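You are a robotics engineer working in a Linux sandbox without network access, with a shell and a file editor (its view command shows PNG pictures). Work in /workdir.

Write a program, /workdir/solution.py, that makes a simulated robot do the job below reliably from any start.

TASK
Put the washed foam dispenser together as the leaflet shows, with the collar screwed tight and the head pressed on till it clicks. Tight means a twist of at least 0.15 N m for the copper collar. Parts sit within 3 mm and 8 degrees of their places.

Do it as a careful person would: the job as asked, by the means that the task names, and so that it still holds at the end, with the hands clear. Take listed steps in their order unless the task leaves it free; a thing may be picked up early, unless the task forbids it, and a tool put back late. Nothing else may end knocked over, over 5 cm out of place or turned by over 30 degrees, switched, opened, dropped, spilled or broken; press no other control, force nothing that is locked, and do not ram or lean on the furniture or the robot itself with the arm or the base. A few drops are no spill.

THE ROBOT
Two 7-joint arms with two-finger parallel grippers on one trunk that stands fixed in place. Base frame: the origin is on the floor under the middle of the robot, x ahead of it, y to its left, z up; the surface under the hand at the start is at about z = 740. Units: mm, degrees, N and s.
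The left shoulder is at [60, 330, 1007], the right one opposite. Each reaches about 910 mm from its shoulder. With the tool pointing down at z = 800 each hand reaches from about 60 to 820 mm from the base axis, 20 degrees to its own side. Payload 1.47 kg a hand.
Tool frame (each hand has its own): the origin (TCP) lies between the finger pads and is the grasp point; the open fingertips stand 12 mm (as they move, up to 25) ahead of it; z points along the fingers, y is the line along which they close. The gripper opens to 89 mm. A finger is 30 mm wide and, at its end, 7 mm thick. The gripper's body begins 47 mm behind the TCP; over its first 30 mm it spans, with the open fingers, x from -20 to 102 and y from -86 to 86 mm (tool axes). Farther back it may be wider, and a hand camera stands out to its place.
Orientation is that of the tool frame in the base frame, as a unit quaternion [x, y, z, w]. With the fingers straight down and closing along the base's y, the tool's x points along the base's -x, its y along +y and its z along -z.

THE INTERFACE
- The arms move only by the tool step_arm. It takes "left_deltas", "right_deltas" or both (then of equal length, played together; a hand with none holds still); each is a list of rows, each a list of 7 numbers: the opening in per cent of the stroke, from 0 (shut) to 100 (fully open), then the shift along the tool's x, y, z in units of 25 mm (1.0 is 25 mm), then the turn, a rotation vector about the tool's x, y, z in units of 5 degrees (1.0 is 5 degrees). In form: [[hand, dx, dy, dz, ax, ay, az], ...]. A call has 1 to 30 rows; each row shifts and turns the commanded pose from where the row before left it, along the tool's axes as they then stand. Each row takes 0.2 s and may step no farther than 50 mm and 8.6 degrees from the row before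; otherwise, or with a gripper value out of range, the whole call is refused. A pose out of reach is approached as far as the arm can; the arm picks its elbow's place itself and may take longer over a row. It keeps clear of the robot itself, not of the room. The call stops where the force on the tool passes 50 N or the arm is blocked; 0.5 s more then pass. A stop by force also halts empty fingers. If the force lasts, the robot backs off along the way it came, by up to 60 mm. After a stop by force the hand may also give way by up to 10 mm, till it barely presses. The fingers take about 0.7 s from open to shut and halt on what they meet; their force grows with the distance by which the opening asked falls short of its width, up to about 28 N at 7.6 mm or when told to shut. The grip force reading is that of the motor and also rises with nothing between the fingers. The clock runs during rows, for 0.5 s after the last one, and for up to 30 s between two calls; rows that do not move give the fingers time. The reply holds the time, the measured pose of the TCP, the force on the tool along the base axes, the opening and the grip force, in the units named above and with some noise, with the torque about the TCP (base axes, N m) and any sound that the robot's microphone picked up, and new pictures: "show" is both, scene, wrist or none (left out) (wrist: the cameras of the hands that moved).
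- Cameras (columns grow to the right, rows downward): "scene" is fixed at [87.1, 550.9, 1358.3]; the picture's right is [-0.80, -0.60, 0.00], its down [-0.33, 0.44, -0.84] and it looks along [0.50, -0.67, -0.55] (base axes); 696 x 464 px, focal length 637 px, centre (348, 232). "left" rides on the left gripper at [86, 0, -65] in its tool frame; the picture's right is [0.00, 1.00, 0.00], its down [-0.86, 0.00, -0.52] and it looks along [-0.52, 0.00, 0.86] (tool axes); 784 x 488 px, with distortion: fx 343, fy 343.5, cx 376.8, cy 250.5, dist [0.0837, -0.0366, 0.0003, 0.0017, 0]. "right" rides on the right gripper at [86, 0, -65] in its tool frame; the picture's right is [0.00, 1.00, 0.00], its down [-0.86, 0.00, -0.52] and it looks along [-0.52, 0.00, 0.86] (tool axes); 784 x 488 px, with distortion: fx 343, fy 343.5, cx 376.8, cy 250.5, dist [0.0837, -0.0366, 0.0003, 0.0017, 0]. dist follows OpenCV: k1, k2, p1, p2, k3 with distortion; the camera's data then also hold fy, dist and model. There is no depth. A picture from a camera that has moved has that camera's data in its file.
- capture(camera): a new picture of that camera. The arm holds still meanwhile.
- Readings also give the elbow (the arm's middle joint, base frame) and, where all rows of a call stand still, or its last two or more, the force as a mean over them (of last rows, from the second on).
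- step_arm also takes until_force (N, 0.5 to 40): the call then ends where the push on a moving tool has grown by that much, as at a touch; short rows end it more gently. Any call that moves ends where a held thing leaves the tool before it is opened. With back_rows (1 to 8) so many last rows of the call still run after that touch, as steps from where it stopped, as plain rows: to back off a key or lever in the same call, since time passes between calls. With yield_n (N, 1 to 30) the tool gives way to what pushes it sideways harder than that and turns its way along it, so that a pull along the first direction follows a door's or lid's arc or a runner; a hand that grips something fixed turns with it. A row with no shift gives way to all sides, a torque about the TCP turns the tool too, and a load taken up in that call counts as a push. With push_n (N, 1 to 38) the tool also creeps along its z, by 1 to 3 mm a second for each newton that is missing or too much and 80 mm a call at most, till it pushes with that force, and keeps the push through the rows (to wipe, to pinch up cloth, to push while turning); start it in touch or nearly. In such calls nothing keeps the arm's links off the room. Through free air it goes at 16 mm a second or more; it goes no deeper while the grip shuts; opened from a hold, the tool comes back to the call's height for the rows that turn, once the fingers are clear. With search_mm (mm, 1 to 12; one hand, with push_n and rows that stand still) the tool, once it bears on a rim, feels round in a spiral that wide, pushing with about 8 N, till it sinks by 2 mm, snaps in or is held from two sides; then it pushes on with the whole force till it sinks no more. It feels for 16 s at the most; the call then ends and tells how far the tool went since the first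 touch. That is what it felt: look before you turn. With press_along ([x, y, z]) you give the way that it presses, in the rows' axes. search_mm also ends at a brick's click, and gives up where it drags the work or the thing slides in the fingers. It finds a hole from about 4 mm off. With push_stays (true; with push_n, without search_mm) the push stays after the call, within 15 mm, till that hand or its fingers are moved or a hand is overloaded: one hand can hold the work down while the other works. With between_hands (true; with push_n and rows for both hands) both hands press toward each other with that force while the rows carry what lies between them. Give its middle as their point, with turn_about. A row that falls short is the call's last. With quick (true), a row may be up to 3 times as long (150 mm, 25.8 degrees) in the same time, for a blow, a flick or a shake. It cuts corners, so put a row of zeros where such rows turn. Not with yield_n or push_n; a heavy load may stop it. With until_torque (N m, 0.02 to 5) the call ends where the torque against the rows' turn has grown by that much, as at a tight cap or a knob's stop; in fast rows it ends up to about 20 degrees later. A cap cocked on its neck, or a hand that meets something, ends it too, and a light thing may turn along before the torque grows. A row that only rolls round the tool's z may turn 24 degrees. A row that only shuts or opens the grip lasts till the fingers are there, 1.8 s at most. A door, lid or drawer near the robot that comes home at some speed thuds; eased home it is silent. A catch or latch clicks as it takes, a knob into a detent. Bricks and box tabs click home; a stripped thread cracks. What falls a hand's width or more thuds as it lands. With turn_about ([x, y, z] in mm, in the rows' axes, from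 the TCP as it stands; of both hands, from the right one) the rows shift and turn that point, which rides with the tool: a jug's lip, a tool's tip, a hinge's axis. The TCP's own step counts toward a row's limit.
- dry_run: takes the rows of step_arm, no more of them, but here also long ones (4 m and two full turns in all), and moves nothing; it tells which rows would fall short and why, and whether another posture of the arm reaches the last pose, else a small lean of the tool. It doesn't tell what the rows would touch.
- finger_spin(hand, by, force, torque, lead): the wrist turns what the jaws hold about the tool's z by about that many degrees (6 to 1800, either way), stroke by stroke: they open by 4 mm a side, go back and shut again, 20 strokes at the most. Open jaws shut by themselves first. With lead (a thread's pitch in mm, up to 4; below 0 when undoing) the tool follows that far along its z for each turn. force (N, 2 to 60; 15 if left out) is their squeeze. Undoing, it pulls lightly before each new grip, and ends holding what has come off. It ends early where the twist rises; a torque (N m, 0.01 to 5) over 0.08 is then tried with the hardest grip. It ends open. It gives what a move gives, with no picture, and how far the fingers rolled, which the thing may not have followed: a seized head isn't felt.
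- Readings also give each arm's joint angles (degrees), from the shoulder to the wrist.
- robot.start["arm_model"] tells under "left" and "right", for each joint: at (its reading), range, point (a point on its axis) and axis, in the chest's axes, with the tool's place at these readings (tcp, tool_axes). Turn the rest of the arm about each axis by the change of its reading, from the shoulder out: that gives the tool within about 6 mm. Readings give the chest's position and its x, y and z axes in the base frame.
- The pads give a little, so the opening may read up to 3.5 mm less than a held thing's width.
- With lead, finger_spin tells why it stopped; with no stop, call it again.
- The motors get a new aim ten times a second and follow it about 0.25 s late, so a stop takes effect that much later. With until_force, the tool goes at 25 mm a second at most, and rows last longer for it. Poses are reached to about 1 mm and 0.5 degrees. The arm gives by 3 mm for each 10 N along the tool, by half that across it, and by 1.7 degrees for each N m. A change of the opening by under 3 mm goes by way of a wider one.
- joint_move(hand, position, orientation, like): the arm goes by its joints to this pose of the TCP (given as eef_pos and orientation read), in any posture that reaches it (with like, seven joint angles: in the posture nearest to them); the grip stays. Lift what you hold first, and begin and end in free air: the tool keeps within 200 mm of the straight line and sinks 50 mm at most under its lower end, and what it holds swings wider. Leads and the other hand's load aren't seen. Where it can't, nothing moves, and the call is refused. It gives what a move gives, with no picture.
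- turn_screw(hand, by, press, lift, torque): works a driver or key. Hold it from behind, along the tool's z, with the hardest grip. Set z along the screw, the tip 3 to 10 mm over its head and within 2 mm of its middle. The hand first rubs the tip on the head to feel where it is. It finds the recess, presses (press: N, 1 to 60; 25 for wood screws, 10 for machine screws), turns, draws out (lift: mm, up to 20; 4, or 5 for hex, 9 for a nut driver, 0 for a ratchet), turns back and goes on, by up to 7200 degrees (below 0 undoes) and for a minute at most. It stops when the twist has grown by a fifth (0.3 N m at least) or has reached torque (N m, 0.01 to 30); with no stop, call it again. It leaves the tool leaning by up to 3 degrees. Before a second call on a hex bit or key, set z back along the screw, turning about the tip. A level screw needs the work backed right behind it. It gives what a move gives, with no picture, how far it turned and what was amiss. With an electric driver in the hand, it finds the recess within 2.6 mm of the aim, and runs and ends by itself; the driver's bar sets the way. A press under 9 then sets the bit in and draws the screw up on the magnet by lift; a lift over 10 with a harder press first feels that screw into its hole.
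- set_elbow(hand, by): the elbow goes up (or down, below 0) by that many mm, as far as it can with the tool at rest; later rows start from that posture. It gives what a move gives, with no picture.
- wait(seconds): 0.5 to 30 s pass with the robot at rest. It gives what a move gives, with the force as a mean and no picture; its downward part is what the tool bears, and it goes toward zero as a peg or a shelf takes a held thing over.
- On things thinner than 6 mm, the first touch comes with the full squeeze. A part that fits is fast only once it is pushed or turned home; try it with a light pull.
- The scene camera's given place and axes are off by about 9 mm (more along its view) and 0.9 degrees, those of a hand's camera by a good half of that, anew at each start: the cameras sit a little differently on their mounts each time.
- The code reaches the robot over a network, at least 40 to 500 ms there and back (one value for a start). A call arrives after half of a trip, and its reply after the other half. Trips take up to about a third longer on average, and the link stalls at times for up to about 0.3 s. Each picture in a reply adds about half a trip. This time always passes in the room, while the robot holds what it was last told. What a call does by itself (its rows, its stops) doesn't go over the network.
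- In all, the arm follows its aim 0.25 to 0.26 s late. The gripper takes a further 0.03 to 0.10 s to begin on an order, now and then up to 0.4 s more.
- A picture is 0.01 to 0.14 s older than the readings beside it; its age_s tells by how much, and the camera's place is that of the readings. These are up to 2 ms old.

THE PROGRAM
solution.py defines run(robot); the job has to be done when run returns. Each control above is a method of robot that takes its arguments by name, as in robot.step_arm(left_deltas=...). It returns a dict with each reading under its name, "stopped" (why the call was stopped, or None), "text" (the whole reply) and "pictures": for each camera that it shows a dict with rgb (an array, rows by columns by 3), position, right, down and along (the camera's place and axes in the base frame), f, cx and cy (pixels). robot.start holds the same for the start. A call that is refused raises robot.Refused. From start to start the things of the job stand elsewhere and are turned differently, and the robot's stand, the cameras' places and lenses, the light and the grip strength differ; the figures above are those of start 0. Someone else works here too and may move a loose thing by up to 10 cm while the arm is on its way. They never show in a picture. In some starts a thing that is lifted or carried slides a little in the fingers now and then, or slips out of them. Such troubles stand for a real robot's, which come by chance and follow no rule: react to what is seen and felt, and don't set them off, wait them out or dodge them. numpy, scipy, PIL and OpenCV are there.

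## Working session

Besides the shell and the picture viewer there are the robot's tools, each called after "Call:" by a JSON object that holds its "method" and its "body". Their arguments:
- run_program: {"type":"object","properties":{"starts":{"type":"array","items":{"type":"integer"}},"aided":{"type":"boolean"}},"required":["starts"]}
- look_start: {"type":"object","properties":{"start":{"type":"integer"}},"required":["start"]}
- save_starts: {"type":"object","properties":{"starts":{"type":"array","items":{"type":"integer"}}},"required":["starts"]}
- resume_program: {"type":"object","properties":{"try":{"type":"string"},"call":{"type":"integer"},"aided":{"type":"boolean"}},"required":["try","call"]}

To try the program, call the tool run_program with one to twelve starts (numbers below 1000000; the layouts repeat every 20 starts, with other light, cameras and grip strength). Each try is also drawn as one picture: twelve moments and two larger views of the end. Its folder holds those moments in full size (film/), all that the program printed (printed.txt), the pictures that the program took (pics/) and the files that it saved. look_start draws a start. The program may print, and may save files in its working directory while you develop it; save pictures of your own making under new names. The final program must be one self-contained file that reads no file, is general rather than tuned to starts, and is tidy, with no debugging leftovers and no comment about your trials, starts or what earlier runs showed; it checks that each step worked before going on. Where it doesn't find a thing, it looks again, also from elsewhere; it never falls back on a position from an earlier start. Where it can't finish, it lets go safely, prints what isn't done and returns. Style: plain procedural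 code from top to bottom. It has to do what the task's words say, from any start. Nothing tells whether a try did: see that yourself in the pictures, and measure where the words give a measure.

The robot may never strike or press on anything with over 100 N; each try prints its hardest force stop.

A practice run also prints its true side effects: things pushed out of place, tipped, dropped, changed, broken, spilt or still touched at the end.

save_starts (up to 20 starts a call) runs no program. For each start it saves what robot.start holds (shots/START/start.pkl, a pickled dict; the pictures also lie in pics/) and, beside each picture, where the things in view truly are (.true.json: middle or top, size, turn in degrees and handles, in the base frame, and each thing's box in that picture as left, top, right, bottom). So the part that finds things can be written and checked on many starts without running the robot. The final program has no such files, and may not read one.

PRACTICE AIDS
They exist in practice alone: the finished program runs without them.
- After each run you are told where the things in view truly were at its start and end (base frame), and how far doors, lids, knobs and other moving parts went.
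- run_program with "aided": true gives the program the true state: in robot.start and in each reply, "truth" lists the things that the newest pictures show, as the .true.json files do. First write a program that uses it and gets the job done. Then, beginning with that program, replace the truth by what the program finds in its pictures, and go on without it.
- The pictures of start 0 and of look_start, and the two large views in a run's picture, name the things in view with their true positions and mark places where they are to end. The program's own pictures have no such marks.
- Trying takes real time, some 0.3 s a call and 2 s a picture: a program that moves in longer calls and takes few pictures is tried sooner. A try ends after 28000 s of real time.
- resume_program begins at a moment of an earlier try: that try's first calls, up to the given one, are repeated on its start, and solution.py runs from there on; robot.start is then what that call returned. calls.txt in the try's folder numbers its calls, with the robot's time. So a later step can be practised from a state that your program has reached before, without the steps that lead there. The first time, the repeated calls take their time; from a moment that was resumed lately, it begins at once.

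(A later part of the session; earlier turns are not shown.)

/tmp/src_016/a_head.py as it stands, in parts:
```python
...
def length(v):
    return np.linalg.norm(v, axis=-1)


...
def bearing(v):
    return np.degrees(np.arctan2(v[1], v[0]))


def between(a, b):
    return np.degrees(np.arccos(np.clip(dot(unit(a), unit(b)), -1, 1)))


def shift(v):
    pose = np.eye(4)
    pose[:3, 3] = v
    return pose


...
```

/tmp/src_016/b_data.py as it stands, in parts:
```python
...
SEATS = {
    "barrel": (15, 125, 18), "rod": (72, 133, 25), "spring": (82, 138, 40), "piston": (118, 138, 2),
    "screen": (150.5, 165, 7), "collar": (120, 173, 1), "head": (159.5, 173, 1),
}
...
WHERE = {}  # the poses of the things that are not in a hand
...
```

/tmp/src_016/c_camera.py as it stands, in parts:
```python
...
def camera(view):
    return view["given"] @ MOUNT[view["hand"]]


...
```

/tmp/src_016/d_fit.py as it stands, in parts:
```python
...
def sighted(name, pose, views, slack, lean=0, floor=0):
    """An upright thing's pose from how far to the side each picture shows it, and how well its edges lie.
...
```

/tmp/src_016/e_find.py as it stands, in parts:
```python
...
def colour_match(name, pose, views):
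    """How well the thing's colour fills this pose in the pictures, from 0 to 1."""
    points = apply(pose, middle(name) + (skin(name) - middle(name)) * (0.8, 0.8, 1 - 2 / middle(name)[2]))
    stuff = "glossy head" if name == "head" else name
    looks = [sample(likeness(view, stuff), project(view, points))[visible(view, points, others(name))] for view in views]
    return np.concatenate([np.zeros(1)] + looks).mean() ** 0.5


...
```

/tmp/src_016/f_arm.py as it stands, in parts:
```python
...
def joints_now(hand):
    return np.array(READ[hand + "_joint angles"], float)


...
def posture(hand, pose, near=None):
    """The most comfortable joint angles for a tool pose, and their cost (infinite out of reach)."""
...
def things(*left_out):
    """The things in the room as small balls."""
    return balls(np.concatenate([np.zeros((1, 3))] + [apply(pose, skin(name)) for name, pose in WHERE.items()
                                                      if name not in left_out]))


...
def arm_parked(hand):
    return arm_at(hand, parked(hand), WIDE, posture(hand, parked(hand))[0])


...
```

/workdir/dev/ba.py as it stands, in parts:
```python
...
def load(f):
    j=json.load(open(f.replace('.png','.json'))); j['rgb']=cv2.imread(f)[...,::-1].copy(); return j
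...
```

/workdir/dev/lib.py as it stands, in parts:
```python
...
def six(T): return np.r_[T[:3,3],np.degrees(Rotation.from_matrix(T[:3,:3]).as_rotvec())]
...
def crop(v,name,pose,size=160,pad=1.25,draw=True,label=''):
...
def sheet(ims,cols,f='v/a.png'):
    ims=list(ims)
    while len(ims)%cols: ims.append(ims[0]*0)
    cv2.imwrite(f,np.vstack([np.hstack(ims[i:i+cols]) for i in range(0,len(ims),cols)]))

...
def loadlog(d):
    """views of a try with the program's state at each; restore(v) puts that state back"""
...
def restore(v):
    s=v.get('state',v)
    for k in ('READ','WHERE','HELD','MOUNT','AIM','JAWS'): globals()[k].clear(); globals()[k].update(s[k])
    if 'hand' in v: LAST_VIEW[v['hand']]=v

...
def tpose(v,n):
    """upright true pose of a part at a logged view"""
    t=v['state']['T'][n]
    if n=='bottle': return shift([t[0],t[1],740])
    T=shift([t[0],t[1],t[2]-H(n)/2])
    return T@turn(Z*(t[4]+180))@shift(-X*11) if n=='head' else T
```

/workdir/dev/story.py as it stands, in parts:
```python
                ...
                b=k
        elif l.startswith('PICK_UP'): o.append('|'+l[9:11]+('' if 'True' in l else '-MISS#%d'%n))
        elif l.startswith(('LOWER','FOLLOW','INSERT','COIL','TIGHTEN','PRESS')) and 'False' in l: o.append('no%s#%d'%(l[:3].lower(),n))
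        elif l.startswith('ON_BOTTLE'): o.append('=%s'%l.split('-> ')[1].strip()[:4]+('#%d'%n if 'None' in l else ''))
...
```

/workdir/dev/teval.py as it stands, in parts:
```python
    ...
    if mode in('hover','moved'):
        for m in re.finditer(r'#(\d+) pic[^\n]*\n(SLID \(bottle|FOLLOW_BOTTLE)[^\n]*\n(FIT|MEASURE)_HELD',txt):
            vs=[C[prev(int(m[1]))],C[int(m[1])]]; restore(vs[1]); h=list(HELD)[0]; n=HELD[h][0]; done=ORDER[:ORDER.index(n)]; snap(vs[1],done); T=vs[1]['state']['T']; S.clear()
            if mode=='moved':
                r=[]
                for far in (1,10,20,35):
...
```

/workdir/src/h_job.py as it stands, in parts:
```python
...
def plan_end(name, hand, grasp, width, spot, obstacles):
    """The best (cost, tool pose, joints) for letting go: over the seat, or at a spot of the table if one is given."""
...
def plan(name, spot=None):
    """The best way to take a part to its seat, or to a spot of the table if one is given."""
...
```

Call:
{"method": "run_program", "body": {"starts": [50,51,52,53,54,55,56,57,58,59], "aided": true}}

```text
start 50: the program ran to its end; ended at 740 s after 314 calls; force stops 0; side effects: none; picture: runs/016_start50/film.png
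truly, at the start (base frame, mm): stoneware dispenser middle [555.0, 315.0, 802.0], turned 30.0 degrees; pump barrel middle [535.0, 61.0, 764.0], turned 91.0 degrees; valve rod middle [455.0, 135.0, 778.0], turned -90.0 degrees; pump spring middle [417.0, 117.0, 763.0], turned 16.0 degrees; pump piston middle [636.0, -88.0, 763.0], turned -108.0 degrees; foam screen middle [493.0, -12.0, 756.0], turned -158.0 degrees; copper collar middle [356.0, 51.0, 756.0], turned -46.0 degrees; foamer head middle [497.0, 200.0, 757.0], turned 66.0 degrees; small silicone mat middle [490.0, 30.0, 753.0], turned -90.0 degrees; foam dispenser leaflet middle [742.0, 165.0, 873.0], turned -84.0 degrees
truly, at the end (base frame, mm): stoneware dispenser middle [555.0, 314.0, 802.0], turned 29.0 degrees; pump piston middle [555.0, 314.0, 881.0], turned 55.0 degrees; copper collar middle [555.0, 314.0, 867.0], turned -35.0 degrees; foamer head middle [563.0, 322.0, 912.0], turned -136.0 degrees
  #314 t739 park<stand_clear l [ 239.6  519.7 1059.7] F [-0.2  0.4 -0.3] T 0.01 -0.06 w 88.7
END 739.4 cpu 122 MB 332

start 51: the program ran to its end; ended at 399 s after 176 calls; force stops 0; side effects: none; picture: runs/016_start51/film.png
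truly, at the start (base frame, mm): stoneware dispenser middle [561.0, 162.0, 802.0], turned 129.0 degrees; pump barrel middle [535.0, -39.0, 764.0], turned 91.0 degrees; valve rod middle [455.0, 35.0, 778.0], turned -90.0 degrees; pump spring middle [374.0, -187.0, 758.0], turned 145.0 degrees; pump piston middle [454.0, -267.0, 763.0], turned -178.0 degrees; foam screen middle [488.0, 208.0, 751.0], turned 97.0 degrees; copper collar middle [573.0, -279.0, 756.0], turned -147.0 degrees; foamer head middle [345.0, -97.0, 757.0], turned -91.0 degrees; small silicone mat middle [490.0, -70.0, 753.0], turned -90.0 degrees
truly, at the end (base frame, mm): stoneware dispenser middle [561.0, 162.0, 802.0], turned 129.0 degrees; pump barrel middle [561.0, 162.0, 814.0], turned 106.0 degrees; pump piston middle [561.0, 162.0, 881.0], turned -107.0 degrees; foam screen middle [439.0, 123.0, 751.0], turned 45.0 degrees; copper collar middle [573.0, -279.0, 756.0], turned -147.0 degrees; foamer head middle [345.0, -97.0, 757.0], turned -91.0 degrees
  #172 t399 park<stand_clear r [ 239.5 -519.9 1058.4] F [ 0.2 -0.5  0.5] T 0.02 0.01 w 88.9
END 398.7 cpu 85 MB 332

start 52: the program ran to its end; ended at 853 s after 352 calls; force stops 0; side effects: none; picture: runs/016_start52/film.png
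truly, at the start (base frame, mm): stoneware dispenser middle [382.0, 274.0, 802.0], turned -122.0 degrees; pump barrel middle [435.0, 11.0, 764.0], turned 91.0 degrees; valve rod middle [355.0, 85.0, 778.0], turned -90.0 degrees; pump spring middle [501.0, -30.0, 758.0], turned 10.0 degrees; pump piston middle [505.0, 53.0, 763.0], turned -9.0 degrees; foam screen middle [507.0, 147.0, 751.0], turned 47.0 degrees; copper collar middle [266.0, -170.0, 756.0], turned 26.0 degrees; foamer head middle [531.0, -106.0, 757.0], turned 48.0 degrees; small silicone mat middle [390.0, -20.0, 753.0], turned -90.0 degrees; foam dispenser leaflet middle [653.0, 176.0, 873.0], turned -87.0 degrees
truly, at the end (base frame, mm): stoneware dispenser middle [381.0, 274.0, 802.0], turned -123.0 degrees; pump piston middle [381.0, 274.0, 881.0], turned -115.0 degrees; copper collar middle [381.0, 274.0, 867.0], turned 68.0 degrees; foamer head middle [391.0, 268.0, 911.0], turned 150.0 degrees
  #348 t853 park<stand_clear l [ 239.5  519.5 1059.9] F [-0.1  0.   0.6] T 0.01 -0.01 w 88.7
END 852.6 cpu 146 MB 333

start 53: the program ran to its end; ended at 587 s after 283 calls; force stops 0; side effects: none; picture: runs/016_start53/film.png
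truly, at the start (base frame, mm): stoneware dispenser middle [504.0, 173.0, 802.0], turned 8.0 degrees; pump barrel middle [435.0, -39.0, 764.0], turned 90.0 degrees; valve rod middle [355.0, 35.0, 778.0], turned -90.0 degrees; pump spring middle [444.0, -254.0, 758.0], turned -150.0 degrees; pump piston middle [271.0, -175.0, 763.0], turned 45.0 degrees; foam screen middle [477.0, -16.0, 751.0], turned -172.0 degrees; copper collar middle [459.0, 71.0, 759.0], turned -174.0 degrees; foamer head middle [482.0, -193.0, 757.0], turned -19.0 degrees; small silicone mat middle [390.0, -70.0, 753.0], turned -90.0 degrees; foam dispenser leaflet middle [659.0, 88.0, 873.0], turned -90.0 degrees
truly, at the end (base frame, mm): stoneware dispenser middle [505.0, 172.0, 802.0], turned 7.0 degrees; pump piston middle [505.0, 172.0, 881.0], turned 14.0 degrees; copper collar middle [505.0, 172.0, 867.0], turned -118.0 degrees; foamer head middle [516.0, 174.0, 911.0], turned -165.0 degrees
  #283 t587 park<stand_clear l [ 240.7  519.7 1060. ] F [ 0.   0.8 -0.5] T -0.01 0.02 w 88.7
END 586.7 cpu 106 MB 332

start 54: the program ran to its end; ended at 639 s after 288 calls; force stops 0; side effects: none; picture: runs/016_start54/film.png
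truly, at the start (base frame, mm): stoneware dispenser middle [469.0, 249.0, 802.0], turned -103.0 degrees; pump barrel middle [585.0, -39.0, 764.0], turned 91.0 degrees; valve rod middle [505.0, 35.0, 778.0], turned -90.0 degrees; pump spring middle [540.0, -68.0, 763.0], turned -127.0 degrees; pump piston middle [454.0, 167.0, 763.0], turned 28.0 degrees; foam screen middle [594.0, 51.0, 756.0], turned -165.0 degrees; copper collar middle [416.0, -59.0, 756.0], turned -117.0 degrees; foamer head middle [454.0, 94.0, 757.0], turned 127.0 degrees; small silicone mat middle [540.0, -70.0, 753.0], turned -90.0 degrees
truly, at the end (base frame, mm): stoneware dispenser middle [469.0, 249.0, 802.0], turned -105.0 degrees; pump piston middle [469.0, 249.0, 881.0], turned 73.0 degrees; copper collar middle [469.0, 249.0, 867.0], turned 72.0 degrees; foamer head middle [472.0, 238.0, 912.0], turned 105.0 degrees
  #288 t639 park<stand_clear l [ 239.5  519.8 1059.8] F [-0.1  0.4  0.7] T -0.01 -0.01 w 88.7
END 638.8 cpu 98 MB 334

start 55: the program ran to its end; ended at 758 s after 361 calls; force stops 0; side effects: none; picture: runs/016_start55/film.png
truly, at the start (base frame, mm): stoneware dispenser middle [380.0, 300.0, 802.0], turned 22.0 degrees; pump barrel middle [535.0, 61.0, 764.0], turned 90.0 degrees; valve rod middle [455.0, 135.0, 778.0], turned -90.0 degrees; pump spring middle [483.0, 100.0, 763.0], turned -131.0 degrees; pump piston middle [534.0, 290.0, 763.0], turned 19.0 degrees; foam screen middle [396.0, 1.0, 745.0], turned 90.0 degrees; copper collar middle [343.0, -53.0, 756.0], turned 72.0 degrees; foamer head middle [629.0, -87.0, 757.0], turned 78.0 degrees; small silicone mat middle [490.0, 30.0, 753.0], turned -90.0 degrees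; foam dispenser leaflet middle [742.0, 192.0, 873.0], turned -88.0 degrees
truly, at the end (base frame, mm): stoneware dispenser middle [381.0, 299.0, 802.0], turned 26.0 degrees; pump piston middle [382.0, 299.0, 881.0], turned -92.0 degrees; copper collar middle [381.0, 299.0, 867.0], turned -169.0 degrees; foamer head middle [378.0, 288.0, 911.0], turned 73.0 degrees
  #361 t758 park<stand_clear l [ 239.8  520.2 1060.3] F [-0.7 -0.6  0.4] T -0.01 0.01 w 88.3
END 758.0 cpu 124 MB 331

start 56: the program ran to its end; ended at 603 s after 278 calls; force stops 0; side effects: none; picture: runs/016_start56/film.png
truly, at the start (base frame, mm): stoneware dispenser middle [408.0, 133.0, 802.0], turned -71.0 degrees; pump barrel middle [535.0, -39.0, 764.0], turned 91.0 degrees; valve rod middle [455.0, 35.0, 778.0], turned -90.0 degrees; pump spring middle [583.0, 29.0, 758.0], turned -36.0 degrees; pump piston middle [353.0, -126.0, 763.0], turned 148.0 degrees; foam screen middle [561.0, 191.0, 751.0], turned 116.0 degrees; copper collar middle [390.0, -276.0, 756.0], turned -116.0 degrees; foamer head middle [607.0, -30.0, 757.0], turned 30.0 degrees; small silicone mat middle [490.0, -70.0, 753.0], turned -90.0 degrees; foam dispenser leaflet middle [765.0, 112.0, 873.0], turned -88.0 degrees
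truly, at the end (base frame, mm): stoneware dispenser middle [409.0, 133.0, 802.0], turned -73.0 degrees; pump piston middle [409.0, 133.0, 881.0], turned 42.0 degrees; copper collar middle [409.0, 133.0, 867.0], turned -17.0 degrees; foamer head middle [406.0, 144.0, 911.0], turned -74.0 degrees
  #278 t603 park<stand_clear r [ 240.7 -519.2 1060.2] F [-0.1 -0.1 -0.1] T -0.01 0.0 w 88.7
END 603.1 cpu 101 MB 333

start 57: the program ran to its end; ended at 606 s after 281 calls; force stops 0; side effects: none; picture: runs/016_start57/film.png
truly, at the start (base frame, mm): stoneware dispenser middle [302.0, 241.0, 802.0], turned -123.0 degrees; pump barrel middle [435.0, 11.0, 764.0], turned 91.0 degrees; valve rod middle [355.0, 85.0, 778.0], turned -90.0 degrees; pump spring middle [261.0, 67.0, 758.0], turned 151.0 degrees; pump piston middle [397.0, 245.0, 763.0], turned 36.0 degrees; foam screen middle [388.0, -56.0, 756.0], turned 125.0 degrees; copper collar middle [240.0, -22.0, 756.0], turned 169.0 degrees; foamer head middle [541.0, -84.0, 757.0], turned -150.0 degrees; small silicone mat middle [390.0, -20.0, 753.0], turned -90.0 degrees; foam dispenser leaflet middle [641.0, 268.0, 873.0], turned -75.0 degrees
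truly, at the end (base frame, mm): stoneware dispenser middle [303.0, 241.0, 802.0], turned -125.0 degrees; pump piston middle [302.0, 242.0, 881.0], turned -6.0 degrees; copper collar middle [303.0, 241.0, 867.0], turned -137.0 degrees; foamer head middle [297.0, 252.0, 912.0], turned -60.0 degrees
  #281 t606 park<stand_clear r [ 239.9 -519.3 1059.5] F [-0.4  0.8 -0.4] T 0.0 0.0 w 88.7
END 605.8 cpu 98 MB 331

start 58: the program ran to its end; ended at 808 s after 335 calls; force stops 0; side effects: none; picture: runs/016_start58/film.png
truly, at the start (base frame, mm): stoneware dispenser middle [631.0, 211.0, 802.0], turned -59.0 degrees; pump barrel middle [585.0, 11.0, 764.0], turned 91.0 degrees; valve rod middle [505.0, 85.0, 778.0], turned -90.0 degrees; pump spring middle [470.0, 186.0, 758.0], turned -160.0 degrees; pump piston middle [404.0, 7.0, 763.0], turned -154.0 degrees; foam screen middle [420.0, 47.0, 751.0], turned 103.0 degrees; copper collar middle [420.0, -134.0, 756.0], turned 59.0 degrees; foamer head middle [660.0, -84.0, 757.0], turned -64.0 degrees; small silicone mat middle [540.0, -20.0, 753.0], turned -90.0 degrees
truly, at the end (base frame, mm): stoneware dispenser middle [630.0, 212.0, 802.0], turned -60.0 degrees; pump piston middle [630.0, 212.0, 881.0], turned 171.0 degrees; copper collar middle [630.0, 212.0, 867.0], turned -54.0 degrees; foamer head middle [625.0, 202.0, 911.0], turned 60.0 degrees
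  #335 t808 park<stand_clear l [ 240.1  519.9 1059.9] F [-0.5 -0.4  0.2] T -0.01 -0.02 w 88.9
END 807.8 cpu 114 MB 334

start 59: the program ran to its end; ended at 781 s after 356 calls; force stops 0; side effects: none; picture: runs/016_start59/film.png
truly, at the start (base frame, mm): stoneware dispenser middle [604.0, 181.0, 802.0], turned -93.0 degrees; pump barrel middle [585.0, 11.0, 764.0], turned 91.0 degrees; valve rod middle [505.0, 85.0, 778.0], turned -90.0 degrees; pump spring middle [486.0, 166.0, 758.0], turned -167.0 degrees; pump piston middle [536.0, 149.0, 763.0], turned -89.0 degrees; foam screen middle [464.0, -47.0, 756.0], turned -86.0 degrees; copper collar middle [677.0, -87.0, 756.0], turned -84.0 degrees; foamer head middle [407.0, -6.0, 757.0], turned 48.0 degrees; small silicone mat middle [540.0, -20.0, 753.0], turned -90.0 degrees
truly, at the end (base frame, mm): stoneware dispenser middle [603.0, 181.0, 802.0], turned -94.0 degrees; pump piston middle [603.0, 180.0, 881.0], turned 41.0 degrees; copper collar middle [603.0, 181.0, 867.0], turned 104.0 degrees; foamer head middle [612.0, 175.0, 911.0], turned 149.0 degrees
  #356 t781 park<stand_clear l [ 239.6  519.6 1059.8] F [ 0.4  0.5 -0.2] T 0.01 0.04 w 89.1
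END 781.3 cpu 142 MB 357
```

```bash
cd /workdir; python3 dev/story.py runs/016* | cut -c1-420; python3 - <<'E'
import pickle,glob
for d in sorted(glob.glob('/workdir/runs/016*')):
    T=pickle.load(open(d+'/log.pkl','rb'))[-1][2]['T']; b=T['bottle']
    print(d[-2:],*['%s(%d,%d,%d,t%d)'%(n[:2],T[n][0]-b[0],T[n][1]-b[1],T[n][2],T[n][3]) for n in ('barrel','rod','spring','piston','screen','collar','head')])
E
n=$(grep -n "PLAN (screen" runs/016_start51/debug.txt | head -1 | cut -d: -f1); sed -n "$n,\$p" runs/016_start51/debug.txt | sed 's/ T [-0-9.]* [-0-9.]*//; s/ F \[[^]]*\]//' | grep -v survey | cut -c1-260 | head -60
```

```text
50 |ba =0.55 |ro =0.12 SLIP#76 |sp-MISS#76 |sp =0 |pi =-0.8 |sc =-0.5 |co =0.18 11t t! T! T! =-8.5 |he =0.54 snap nopre#312 DONE
51 |ba =0.01 |ro =0.74 |sp =0 |pi SLIP#104 thud |pi =-0.6 |sc REF REF REF REF Not done: screen, collar, head (the right arm has no clear w down#162
52 |ba =0.12 |ro =0.04 |sp SLIP#79 |sp REF REF REF REF =0 |pi-MISS#141 |pi =-0.5 |sc =-0.4 |co =-0.9 11t t! T! T! =-8.4 |he =-0.2 snap nopre#346 DONE
53 |ba =0.16 |ro =0.88 |sp =0 |pi =-1.2 |sc =0.50 |co =0.49 11t t! T! T! =-8.0 |he =2.16 snap nopre#280 DONE
54 |ba =0.59 |ro =0.56 |sp =0 |pi =-0.1 |sc s =-0.0 |co s =0.20 11t t! T! T! =-8.3 |he =2.21 snap nopre#286 DONE
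55 |ba =0.77 |ro =0.60 |sp =0 |pi =2.68 |sc nofol#142 noins#143 down#147 |sc =0.23 |co s =1.86 11t t! T! T! =-8.7 |he =5.44 |he =2.00 snap nopre#359 DONE
56 |ba =0.71 |ro =0.37 |sp =0 |pi =-0.3 |sc =0.46 |co =0.77 11t t! T! T! =-8.8 |he =-0.3 snap nopre#274 DONE
57 |ba s =0.58 |ro =0.81 |sp =0 |pi =-0.0 |sc =0.31 |co s =0.86 11t t! T! T! =-8.0 |he =2.00 snap nopre#278 DONE
58 |ba =3.78 |ba =-0.5 |ro =0.31 |sp =0 |pi =-0.8 |sc =-0.0 |co =0.56 11t t! T! T! =-9.0 |he =3.51 |he =1.50 snap nopre#333 DONE
59 |ba =0.03 |ro =4.94 |ro-MISS#70 =0.96 |sp =0 |pi =-0.7 |sc nofol#164 =3.98 |sc =-0.4 |co =-0.0 11t t! T! T! =-8.3 |he =2.02 snap nopre#354 DONE
50 ba(0,0,814,t0) ro(0,0,845,t0) sp(-1,0,840,t0) pi(0,0,881,t0) sc(0,1,902,t5) co(0,0,867,t0) he(8,8,912,t1)
51 ba(0,0,814,t0) ro(-1,0,845,t0) sp(0,0,840,t0) pi(0,0,881,t0) sc(-122,-39,751,t0) co(12,-441,756,t0) he(-216,-259,757,t0)
52 ba(0,0,814,t0) ro(0,0,845,t0) sp(0,0,840,t180) pi(0,0,881,t0) sc(0,0,902,t2) co(0,0,867,t0) he(10,-6,911,t0)
53 ba(0,-1,814,t0) ro(0,0,845,t0) sp(0,0,840,t0) pi(0,0,881,t0) sc(0,0,902,t4) co(0,0,867,t0) he(11,2,911,t0)
54 ba(-1,0,814,t0) ro(-1,1,845,t0) sp(0,0,840,t0) pi(0,0,881,t1) sc(0,0,902,t3) co(0,0,867,t0) he(3,-11,912,t0)
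55 ba(1,1,814,t0) ro(1,1,845,t0) sp(1,0,840,t0) pi(1,0,881,t1) sc(1,0,902,t3) co(0,0,867,t0) he(-3,-11,911,t0)
56 ba(0,-1,814,t0) ro(0,0,845,t1) sp(0,0,840,t1) pi(0,0,881,t1) sc(-1,0,902,t4) co(0,0,867,t0) he(-3,11,911,t0)
57 ba(-1,0,814,t0) ro(-1,0,845,t0) sp(-1,0,840,t0) pi(-1,1,881,t1) sc(-1,1,902,t4) co(0,0,867,t0) he(-6,11,912,t0)
58 ba(1,0,814,t0) ro(1,0,845,t0) sp(0,0,840,t0) pi(0,0,881,t1) sc(0,-1,902,t4) co(0,0,867,t0) he(-5,-10,911,t1)
59 ba(0,0,814,t0) ro(0,-1,845,t0) sp(0,0,840,t0) pi(0,-1,881,t0) sc(0,-1,902,t3) co(0,0,867,t0) he(9,-6,911,t0)
PLAN (screen None) -> {cost:0.65 hand:right grasp:<[-7.8  3.3 36.9] z[ 18.   -7.6 -53.8]> width:10.50 gape:28.50} 
  #151 t354 park<pick_up l [ 239.7  519.9 1060. ] w 58.1 
  #152 t356 pick_up<bring r [453.5 222.5 916.4] w 88.9 
  #153 t357 pick_up<bring r [482.  209.6 831.8] w 88.9 
  #154 pic r 
SLID (screen) -> (<[490.6 208.5 739.6] z[-0.   0.  57.3]> 0.64) 
  #155 t359 set_jaws<pick_up r [482.2 209.6 831.9] w 28.3 
  #156 t363 pick_up<bring r [482.4 210.9 776.7] w 28.3 
  #157 t365 set_jaws<pick_up r [482.4 211.  776.7] w 10.1 
  #158 t367 lift<pick_up r [482.1 211.7 836.7] w 10.1 | screen(488,209,811,0)
PICK_UP (screen False) -> True 
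  #159 t369 carry<bring r [469.8 174.  987. ] w 10.1 | screen(476,171,961,0)
  #160 t373 carry<bring r [507.4 164.2 999. ] w 10.1 | screen(513,168,973,29)
REFUSED joint_move [ 559.3  152.4 1033.9] it found no way there; nothing moved
REFUSED joint_move [ 559.3  152.4 1033.9] it found no way there; nothing moved
REFUSED joint_move [ 555.   122.  1048.4] it found no way there; nothing moved
  #161 t375 carry<bring r [ 495.3  157.  1087. ] w 10.1 | screen(501,160,1061,29)
REFUSED joint_move [559.3 152.4 963.9] it found no way there; nothing moved
Not done: screen, collar, head (the right arm has no clear way).
  #162 t378 put_down<stand_clear r [437.7 128.2 891.7] w 10.1 | screen(439,122,866,0)
  #163 t379 put_down<stand_clear r [437.8 129.1 822.5] w 10.1 | screen(440,123,797,0)
  #164 t385 put_down<stand_clear r [437.5 129.6 776.7] w 10.1 stopped in row 26 (right hand): FORCE | screen(439,123,751,0)
  #165 t386 set_jaws<let_go r [437.5 129.6 776.7] w 20.2 
  #166 t388 lift<let_go r [437.1 129.6 822.1] w 20.2 
  #167 t390 set_jaws<let_go r [437.1 129.5 822. ] w 58.2 
  #168 t391 set_jaws<stand_clear l [ 240.4  519.8 1060.1] w 88.7 
  #169 t393 set_jaws<stand_clear r [437.1 129.5 822. ] w 88.9 
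  #170 t395 park<stand_clear r [437.4 129.5 891.8] w 88.9 
  #171 t397 park<stand_clear r [ 501.  -323.1 1046. ] w 88.9 
  #172 t399 park<stand_clear r [ 239.5 -519.9 1058.4] w 88.9 
```

View /workdir/runs/016_start50/film.png

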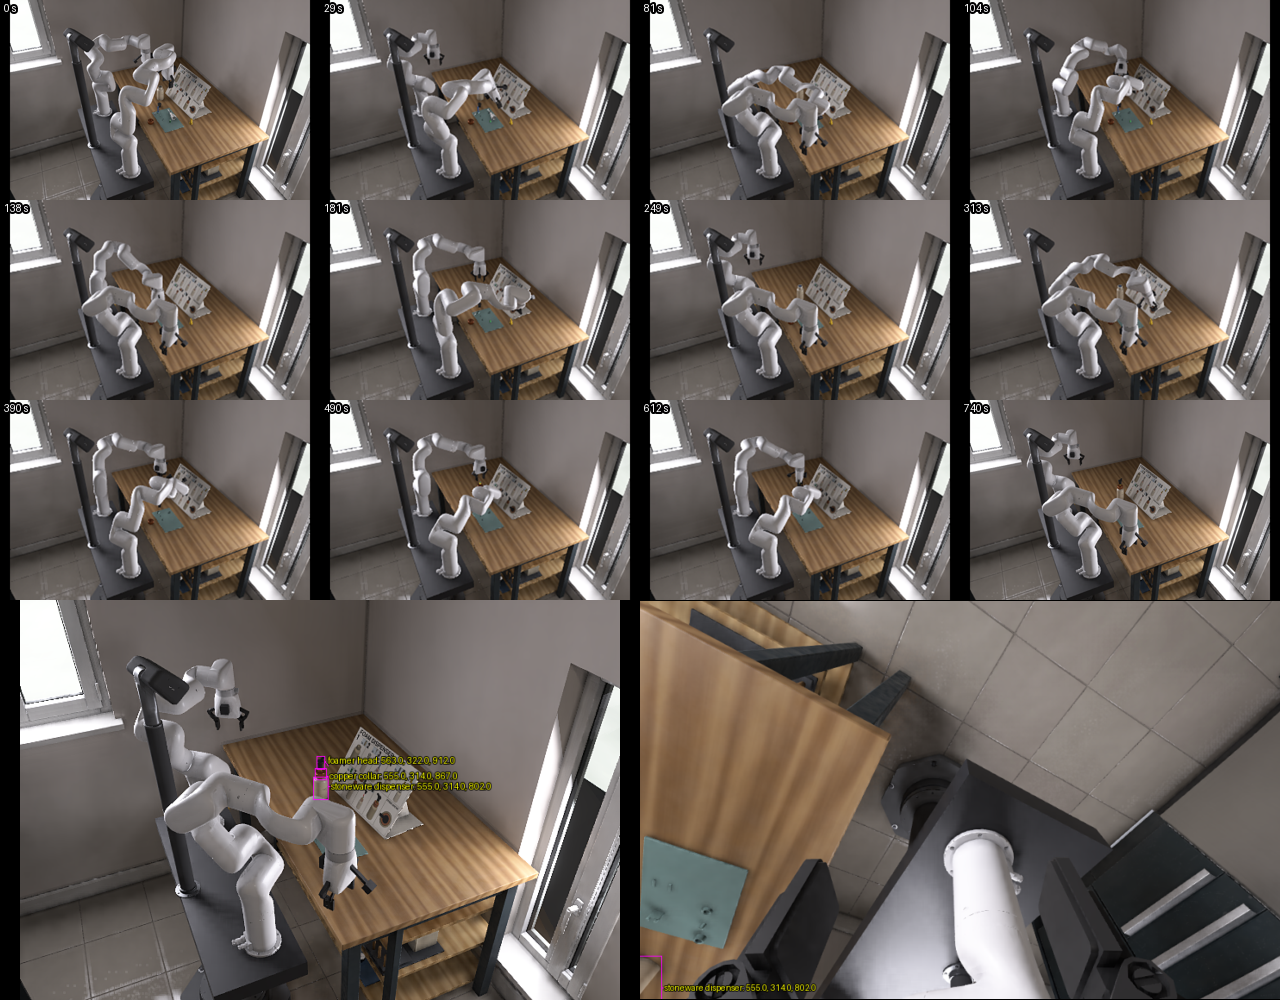

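```bash
cd /workdir && export OMP_NUM_THREADS=1 OPENBLAS_NUM_THREADS=1; sed -i "s/and 'False' in l:/and '-> False' in l:/; s/if 'True' in l else/if '-> True' in l else/" dev/story.py; grep -B6 -A6 REFUSED runs/016_start52/debug.txt | sed 's/ T [-0-9.]* [-0-9.]*//; s/ F \[[^]]*\]//' | cut -c1-200; grep -h REFUSED runs/01[3-5]*/debug.txt | cut -c1-200; cat > /tmp/r2.py <<'E'
exec(open('/workdir/dev/lib.py').read())
L=pickle.load(open('/workdir/runs/016_start51/log.pkl','rb'))
s=[s for c,h,s in L if c==154][0]; restore(s)
print(joints_now('right'))
w=plan('screen'); print(w['joints'])
c,end,j=plan_end('screen','right',w['grasp'],10.5,None,np.r_[things('screen'),arm_parked('left')]); print(c,end,j)
for z in (0,30,100): print(posture('right',shift(Z*z)@end,j))
E
python3 /tmp/r2.py
```

```text
PICK_UP (spring False) -> True 
  #107 t286 carry<bring l [440.  -54.9 981.1] w 12.2 | spring(449,-37,960,90,-28)
  #108 t289 carry<bring l [414.7 132.3 931.8] w 12.2 | spring(428,147,910,109,-105)
  #109 t291 carry<bring l [ 392.   255.6 1008.1] w 12.2 | spring(382,274,987,180,-154)
  #110 t292 carry<bring l [392.1 255.5 938.5] w 12.2 | spring(382,274,918,180,-154)
  #111 pic l  spring(381,273,917,180,-154)
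REFUSED joint_move [ 282.8  -26.4 1040.8] it found no way there; nothing moved
  #112 t301 look_at<carry r [ 119.7 -519.7 1149.6] w 88.9 | spring(382,273,918,180,-154)
  #113 t303 look_at<carry r [ 388.  -190.2 1095.9] w 88.9 | spring(382,273,917,180,-154)
REFUSED joint_move [ 282.8  -26.4 1040.8] it found no way there; nothing moved
REFUSED joint_move [ 282.8  -26.4 1040.8] it found no way there; nothing moved
  #114 t308 look_at<carry r [ 386.8 -300.5 1135.8] w 88.9 | spring(382,273,918,180,-154)
REFUSED joint_move [ 282.8  -26.4 1040.8] it found no way there; nothing moved
  #115 t314 look_at<carry r [ 166.8   53.4 1017.4] w 88.9 | spring(382,273,917,180,-154)
  #116 t315 look_at<carry r [249.1 127.4 977.4] w 88.9 | spring(382,273,918,180,-154)
  #117 pic r 
FOLLOW_BOTTLE () -> True 
MEASURE_HELD (left) -> None <[37.5  1.3 21. ] z[-57.3   0.   -0. ]> at <[380.5 272.9 900.5] z[-0.   0.  57.3]>
  #118 t318 insert<bring l [392.6 256.4 923.1] w 12.2 | spring(382,274,903,180,-154)
REFUSED joint_move [ 559.2  152.4 1033.9] it found no way there; nothing moved
REFUSED joint_move [ 554.   122.  1048.4] it found no way there; nothing moved
REFUSED joint_move [ 439.2  152.4 1053.9] it found no way there; nothing moved
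REFUSED joint_move [ 503.4   34.9 1003.9] it found no way there; nothing moved
[ 56.8  49.    1.5  69.4 -24.2  60.6 -87.4]
[ 58.07  53.78  -0.83  70.23 -23.5   54.94 -86.  ]
0.22431478378415115 [[ -0.13  -0.99   0.05 559.29]
 [ -0.93   0.14   0.34 152.44]
 [ -0.34   0.    -0.94 937.37]
 [  0.     0.     0.     1.  ]] [ 40.42  35.11   0.07  78.1   16.52  52.73 130.  ]
(array([ 40.42,  35.11,   0.07,  78.1 ,  16.52,  52.73, 130.  ]), np.float64(0.018956994377248713))
(array([ 40.78,  34.05,  -0.69,  74.9 ,  16.25,  56.93, 131.  ]), np.float64(0.018720285277531928))
(array([ 40.14,  33.78,  -0.34,  64.06,  14.57,  67.72, 134.  ]), np.float64(0.014844785477095779))
```

```bash
cd /workdir && export OMP_NUM_THREADS=1 OPENBLAS_NUM_THREADS=1; cat > dev/zerr.py <<'E'
# for each follow_bottle of a run: xy and z error of the bottle, score; for on_bottle also the part's z error
exec(open('/workdir/dev/lib.py').read())
import re
np.set_printoptions(precision=1)
ORDER=list(SEATS)
for d in sys.argv[1:]:
    V,L=loadlog(d); txt=open(d+'/debug.txt').read(); C={v['call']:v for v in V}; calls=sorted(C); out=[]
    print(d[-2:],[six(m) for m in L[-1][2]['MOUNT'].values()])
    for m in re.finditer(r'#(\d+) pic[^\n]*\nFOLLOW_BOTTLE \(\) -> (\w+) \n(ON_BOTTLE \((\w+)\) -> (\S+))?',txt):
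        i=calls.index(int(m[1])); vs=[C[calls[i-1]],C[calls[i]]]; restore(vs[1])
        if vs[0]['hand']==vs[1]['hand']: continue
        p=WHERE['bottle']
        for s in (6,4,2): p,e=sighted('bottle',p,vs,s)
        t=tpose(vs[1],'bottle'); o='%s%s%s%d'%(m[1],'' if m[2]=='True' else '!',str((p-t)[:3,3].round().astype(int)).replace('  ',' '),100*e.mean()*colour_match('bottle',p,vs))
        if m[3] and m[5]!='None': o+=' %s%+.1f;'%(m[4][:2].upper(),float(m[5])-(tpose(vs[1],m[4])[2,3]-740-SEATS[m[4]][0]))
        out.append(o)
        for v in vs: v['maps'].clear()
    print('  ',*out,flush=True)
E
python3 dev/zerr.py runs/016_start5[589] > /tmp/z1.txt & python3 dev/zerr.py runs/016_start5[034]; wait; cat /tmp/z1.txt
```

```text
50 [array([-2.5,  2.4,  0.5, -0.2,  0.2, -0.3]), array([  4.2,   2.4, -11.6,   0.2,   0.2,   0.3])]
   33[ 0 -1 1]54 36[ 0 -1 1]54 43[ 0 -1 1]49 BA+0.6; 58[-1 -1 1]57 61[-1 0 0]58 68[ 0 -1 1]58 RO+0.1; 108[-1 -1 1]59 111[-1 -1 1]61 118[ 0 -1 1]60 138[ 0 -1 1]63 141[ 0 -1 1]62 148[ 0 -1 1]63 PI-0.3; 163[ 0 -1 0]55 166[ 0 -1 0]55 173[ 0 -1 0]55 SC-1.1; 188[ 0 -1 0]58 191[0 0 1]59 198[-1 -1 1]60 CO+0.7; 276[0 1 1]64 CO+1.0; 293[0 0 0]59 296[0 0 0]58 303[0 0 0]59 HE-1.0;
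53 [array([ 2.3, -2.9,  5.4, -0.1, -0.1,  0.8]), array([ 1.3, -2. , -3.3,  0.3, -0.2,  0. ])]
   29[0 0 1]52 32[0 0 1]52 39[0 0 1]48 BA+0.2; 54[-1 0 1]60 57[0 0 2]59 64[0 0 1]59 RO+0.9; 77[0 0 2]56 80[0 0 1]59 87[0 0 2]59 105[ 0 -1 1]57 108[ 0 -1 1]55 115[0 0 1]53 PI-0.7; 130[0 1 3]53 133[0 0 1]56 140[0 0 2]57 SC+0.0; 159[0 0 1]45 162[-1 0 1]46 168[ 0 -1 1]47 CO+1.0; 245[0 0 2]64 CO+1.5; 261[0 0 0]65 264[0 0 0]64 271[0 0 0]67 HE-0.3;
54 [array([ 1.5,  3.3, -2.9,  0.2, -0. , -0. ]), array([ 0.5, -0.7, -5.9,  0.3, -0.3, -0.3])]
   30[0 0 1]54 33[0 0 1]44 40[ 0 -1 1]40 BA+0.6; 57[-1 1 1]63 60[-1 1 0]63 67[-2 1 1]62 RO+0.6; 81[0 1 0]59 84[0 0 0]60 91[0 0 1]58 110[-1 1 1]62 113[-1 1 1]61 120[-1 1 1]62 PI+0.3; 136[-1 1 1]62 139[-1 1 0]63 147[-1 1 0]61 SC-0.6; 162[0 0 1]55 165[ 0 -1 1]53 174[ 0 -1 0]56 CO+0.7; 251[0 0 1]58 CO+1.2; 267[0 1 1]78 270[0 1 1]79 277[0 1 0]79 HE-0.3;
55 [array([  4.2,   5.5, -13.2,   0.5,   0.2,  -0. ]), array([-3. , -2.8,  4.4,  0.3, -0.1, -0.5])]
   32[ 0 -1 2]51 35[ 0 -1 1]43 42[ 0 -1 1]38 BA+0.8; 58[-1 0 0]43 61[-1 -1 0]43 68[-1 0 0]43 RO+0.6; 84[-1 -1 1]41 87[-1 -1 1]43 94[-1 -1 1]43 112[0 0 1]46 115[ 1 -1 1]46 122[0 0 1]47 PI+3.2; 139[-1 -1 1]54 142![-5 -5 9]33 188[ 0 -1 1]60 191[ 0 -2 0]57 198[ 0 -2 1]62 SC-0.3; 214[ 0 -1 4]44 217[ 1 -1 4]44 225[ 0 -2 4]43 CO+2.4; 301[1 0 1]52 CO+0.8; 314[0 0 2]60 317[0 0 1]64 324[0 0 2]63 HE+2.9; 339[0 0 0]47 342[0 0 1]47 349[ 0 -1 0]46 HE+0.5;
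58 [array([-0.3, -2.4,  6.8,  0.1,  0.4,  0.2]), array([ 1. ,  1.5, -7. ,  0.1,  0.2, -0.2])]
   30[-1 -1 -1]53 33[1 1 0]49 40[-1 -1 4]58 BA+3.8; 56[0 1 0]57 59[0 1 0]58 66[ 0 1 -1]61 BA-0.5; 81[0 1 0]60 84[ 0 1 -1]60 91[0 1 0]63 RO+0.3; 107[0 1 0]63 110[0 1 0]62 117[0 1 0]61 137[0 1 0]63 140[0 1 0]61 147[0 1 0]64 PI-0.3; 164[0 1 0]64 167[-1 0 0]64 174[-1 1 -1]64 SC-0.5; 190[-1 1 0]63 193[-1 1 1]56 200[0 1 0]69 CO+1.1; 278[0 0 0]61 CO+0.4; 293[0 0 0]75 296[0 0 0]74 303[0 0 0]73 HE+1.0; 315[0 0 0]75 318[0 0 0]75 325[0 0 0]76 HE+0.0;
59 [array([-0.1, -0.7,  4.3, -0.1, -0.7,  0.3]), array([-1.5,  5. , -5.2, -0.2, -0. , -0.1])]
   30[-1 -1 1]57 33[-1 -1 1]46 40[-1 -1 0]43 BA+0.0; 53[0 1 2]47 56[0 1 2]45 63[0 1 2]45 RO+4.9; 94[0 2 2]47 RO+1.0; 109[-1 1 1]53 112[-1 0 1]54 119[-1 1 1]54 138[-1 0 0]45 141[-1 0 0]44 148[-1 -1 0]43 PI-0.3; 164![0 3 7]32 181[0 4 7]32 184[0 3 5]34 191[0 3 6]34 SC+3.5; 206[-1 0 1]44 209[-1 0 0]45 216[-1 0 1]46 SC-0.9; 234[-2 -1 2]48 237[-2 -1 2]49 244[-1 0 2]45 CO+0.5; 321[0 2 2]44 CO+1.1; 336[-1 0 0]58 339[-1 1 0]61 346[-1 0 0]60 HE-0.5;
```

```bash
cd /workdir && export OMP_NUM_THREADS=1 OPENBLAS_NUM_THREADS=1; cat > /tmp/z2.py <<'E'
exec(open('/workdir/dev/lib.py').read())
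np.set_printoptions(precision=1)
ims=[]
for r,cs in (('55',(142,225,122)),('59',(164,191,63)),('58',(40,))):
    V,L=loadlog('/workdir/runs/016_start'+r); C={v['call']:v for v in V}; calls=sorted(C)
    for c in cs:
        i=calls.index(c); vs=[C[calls[i-1]],C[c]]; restore(vs[1]); t=tpose(vs[1],'bottle')
        for v in vs:
            to=camera(v)[:3,3]-t[:3,3]-Z*100; p,e=sighted('bottle',t,[v],3); p2,e2=sighted('bottle',t,[v],.3)
            print(r,v['call'],v['hand'],'bear %.0f elev %.0f dist %.0f'%(bearing(to),90-between(to,Z),length(to)),(p-t)[:3,3],len(e),'%.2f %.2f'%(e.mean(),e2.mean()),json.load(open(v['file'].replace('.png','.json'))).get('age_s'))
            ims.append(crop(v,'bottle',t,220,1.3,label='%s #%d'%(r,v['call'])))
sheet(ims,6)
E
python3 /tmp/z2.py
```

```text
55 141 left bear -32 elev 9 dist 101 [-0.8 -1.2 -2.2] 85 0.45 0.22 0.035
55 142 right bear -140 elev 38 dist 277 [ 0.3 -0.4  0.1] 179 0.62 0.57 0.026
55 224 left bear -39 elev 65 dist 195 [-0.8 -1.   0.3] 133 0.51 0.47 0.022
55 225 right bear -80 elev 46 dist 366 [ 0.1  0.  -1.2] 133 0.51 0.48 0.022
55 121 left bear 2 elev 66 dist 213 [ 0.  -0.4  0.9] 161 0.57 0.55 0.033
55 122 right bear -79 elev 33 dist 263 [0.5 0.1 0.4] 182 0.54 0.49 0.023
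59 161 left bear 102 elev 66 dist 205 [-0. -0.  1.] 165 0.56 0.56 0.026
59 164 right bear -120 elev 39 dist 290 [-1.3  0.7  0.7] 177 0.62 0.55 0.025
59 190 left bear 102 elev 67 dist 216 [-0. -0.  1.] 157 0.56 0.53 0.038
59 191 right bear -119 elev 39 dist 289 [-1.   0.5  0.9] 189 0.61 0.55 0.05
59 62 left bear 100 elev 33 dist 259 [-0.1 -0.   1.2] 182 0.58 0.53 0.048
59 63 right bear 54 elev 77 dist 210 [-0.6  0.4  0.4] 148 0.67 0.63 0.036
58 39 left bear 39 elev 56 dist 256 [ 0.1 -0.2  1.1] 174 0.67 0.60 0.082
58 40 right bear -92 elev 82 dist 207 [-0.6  0.   0.4] 164 0.48 0.44 0.079
```

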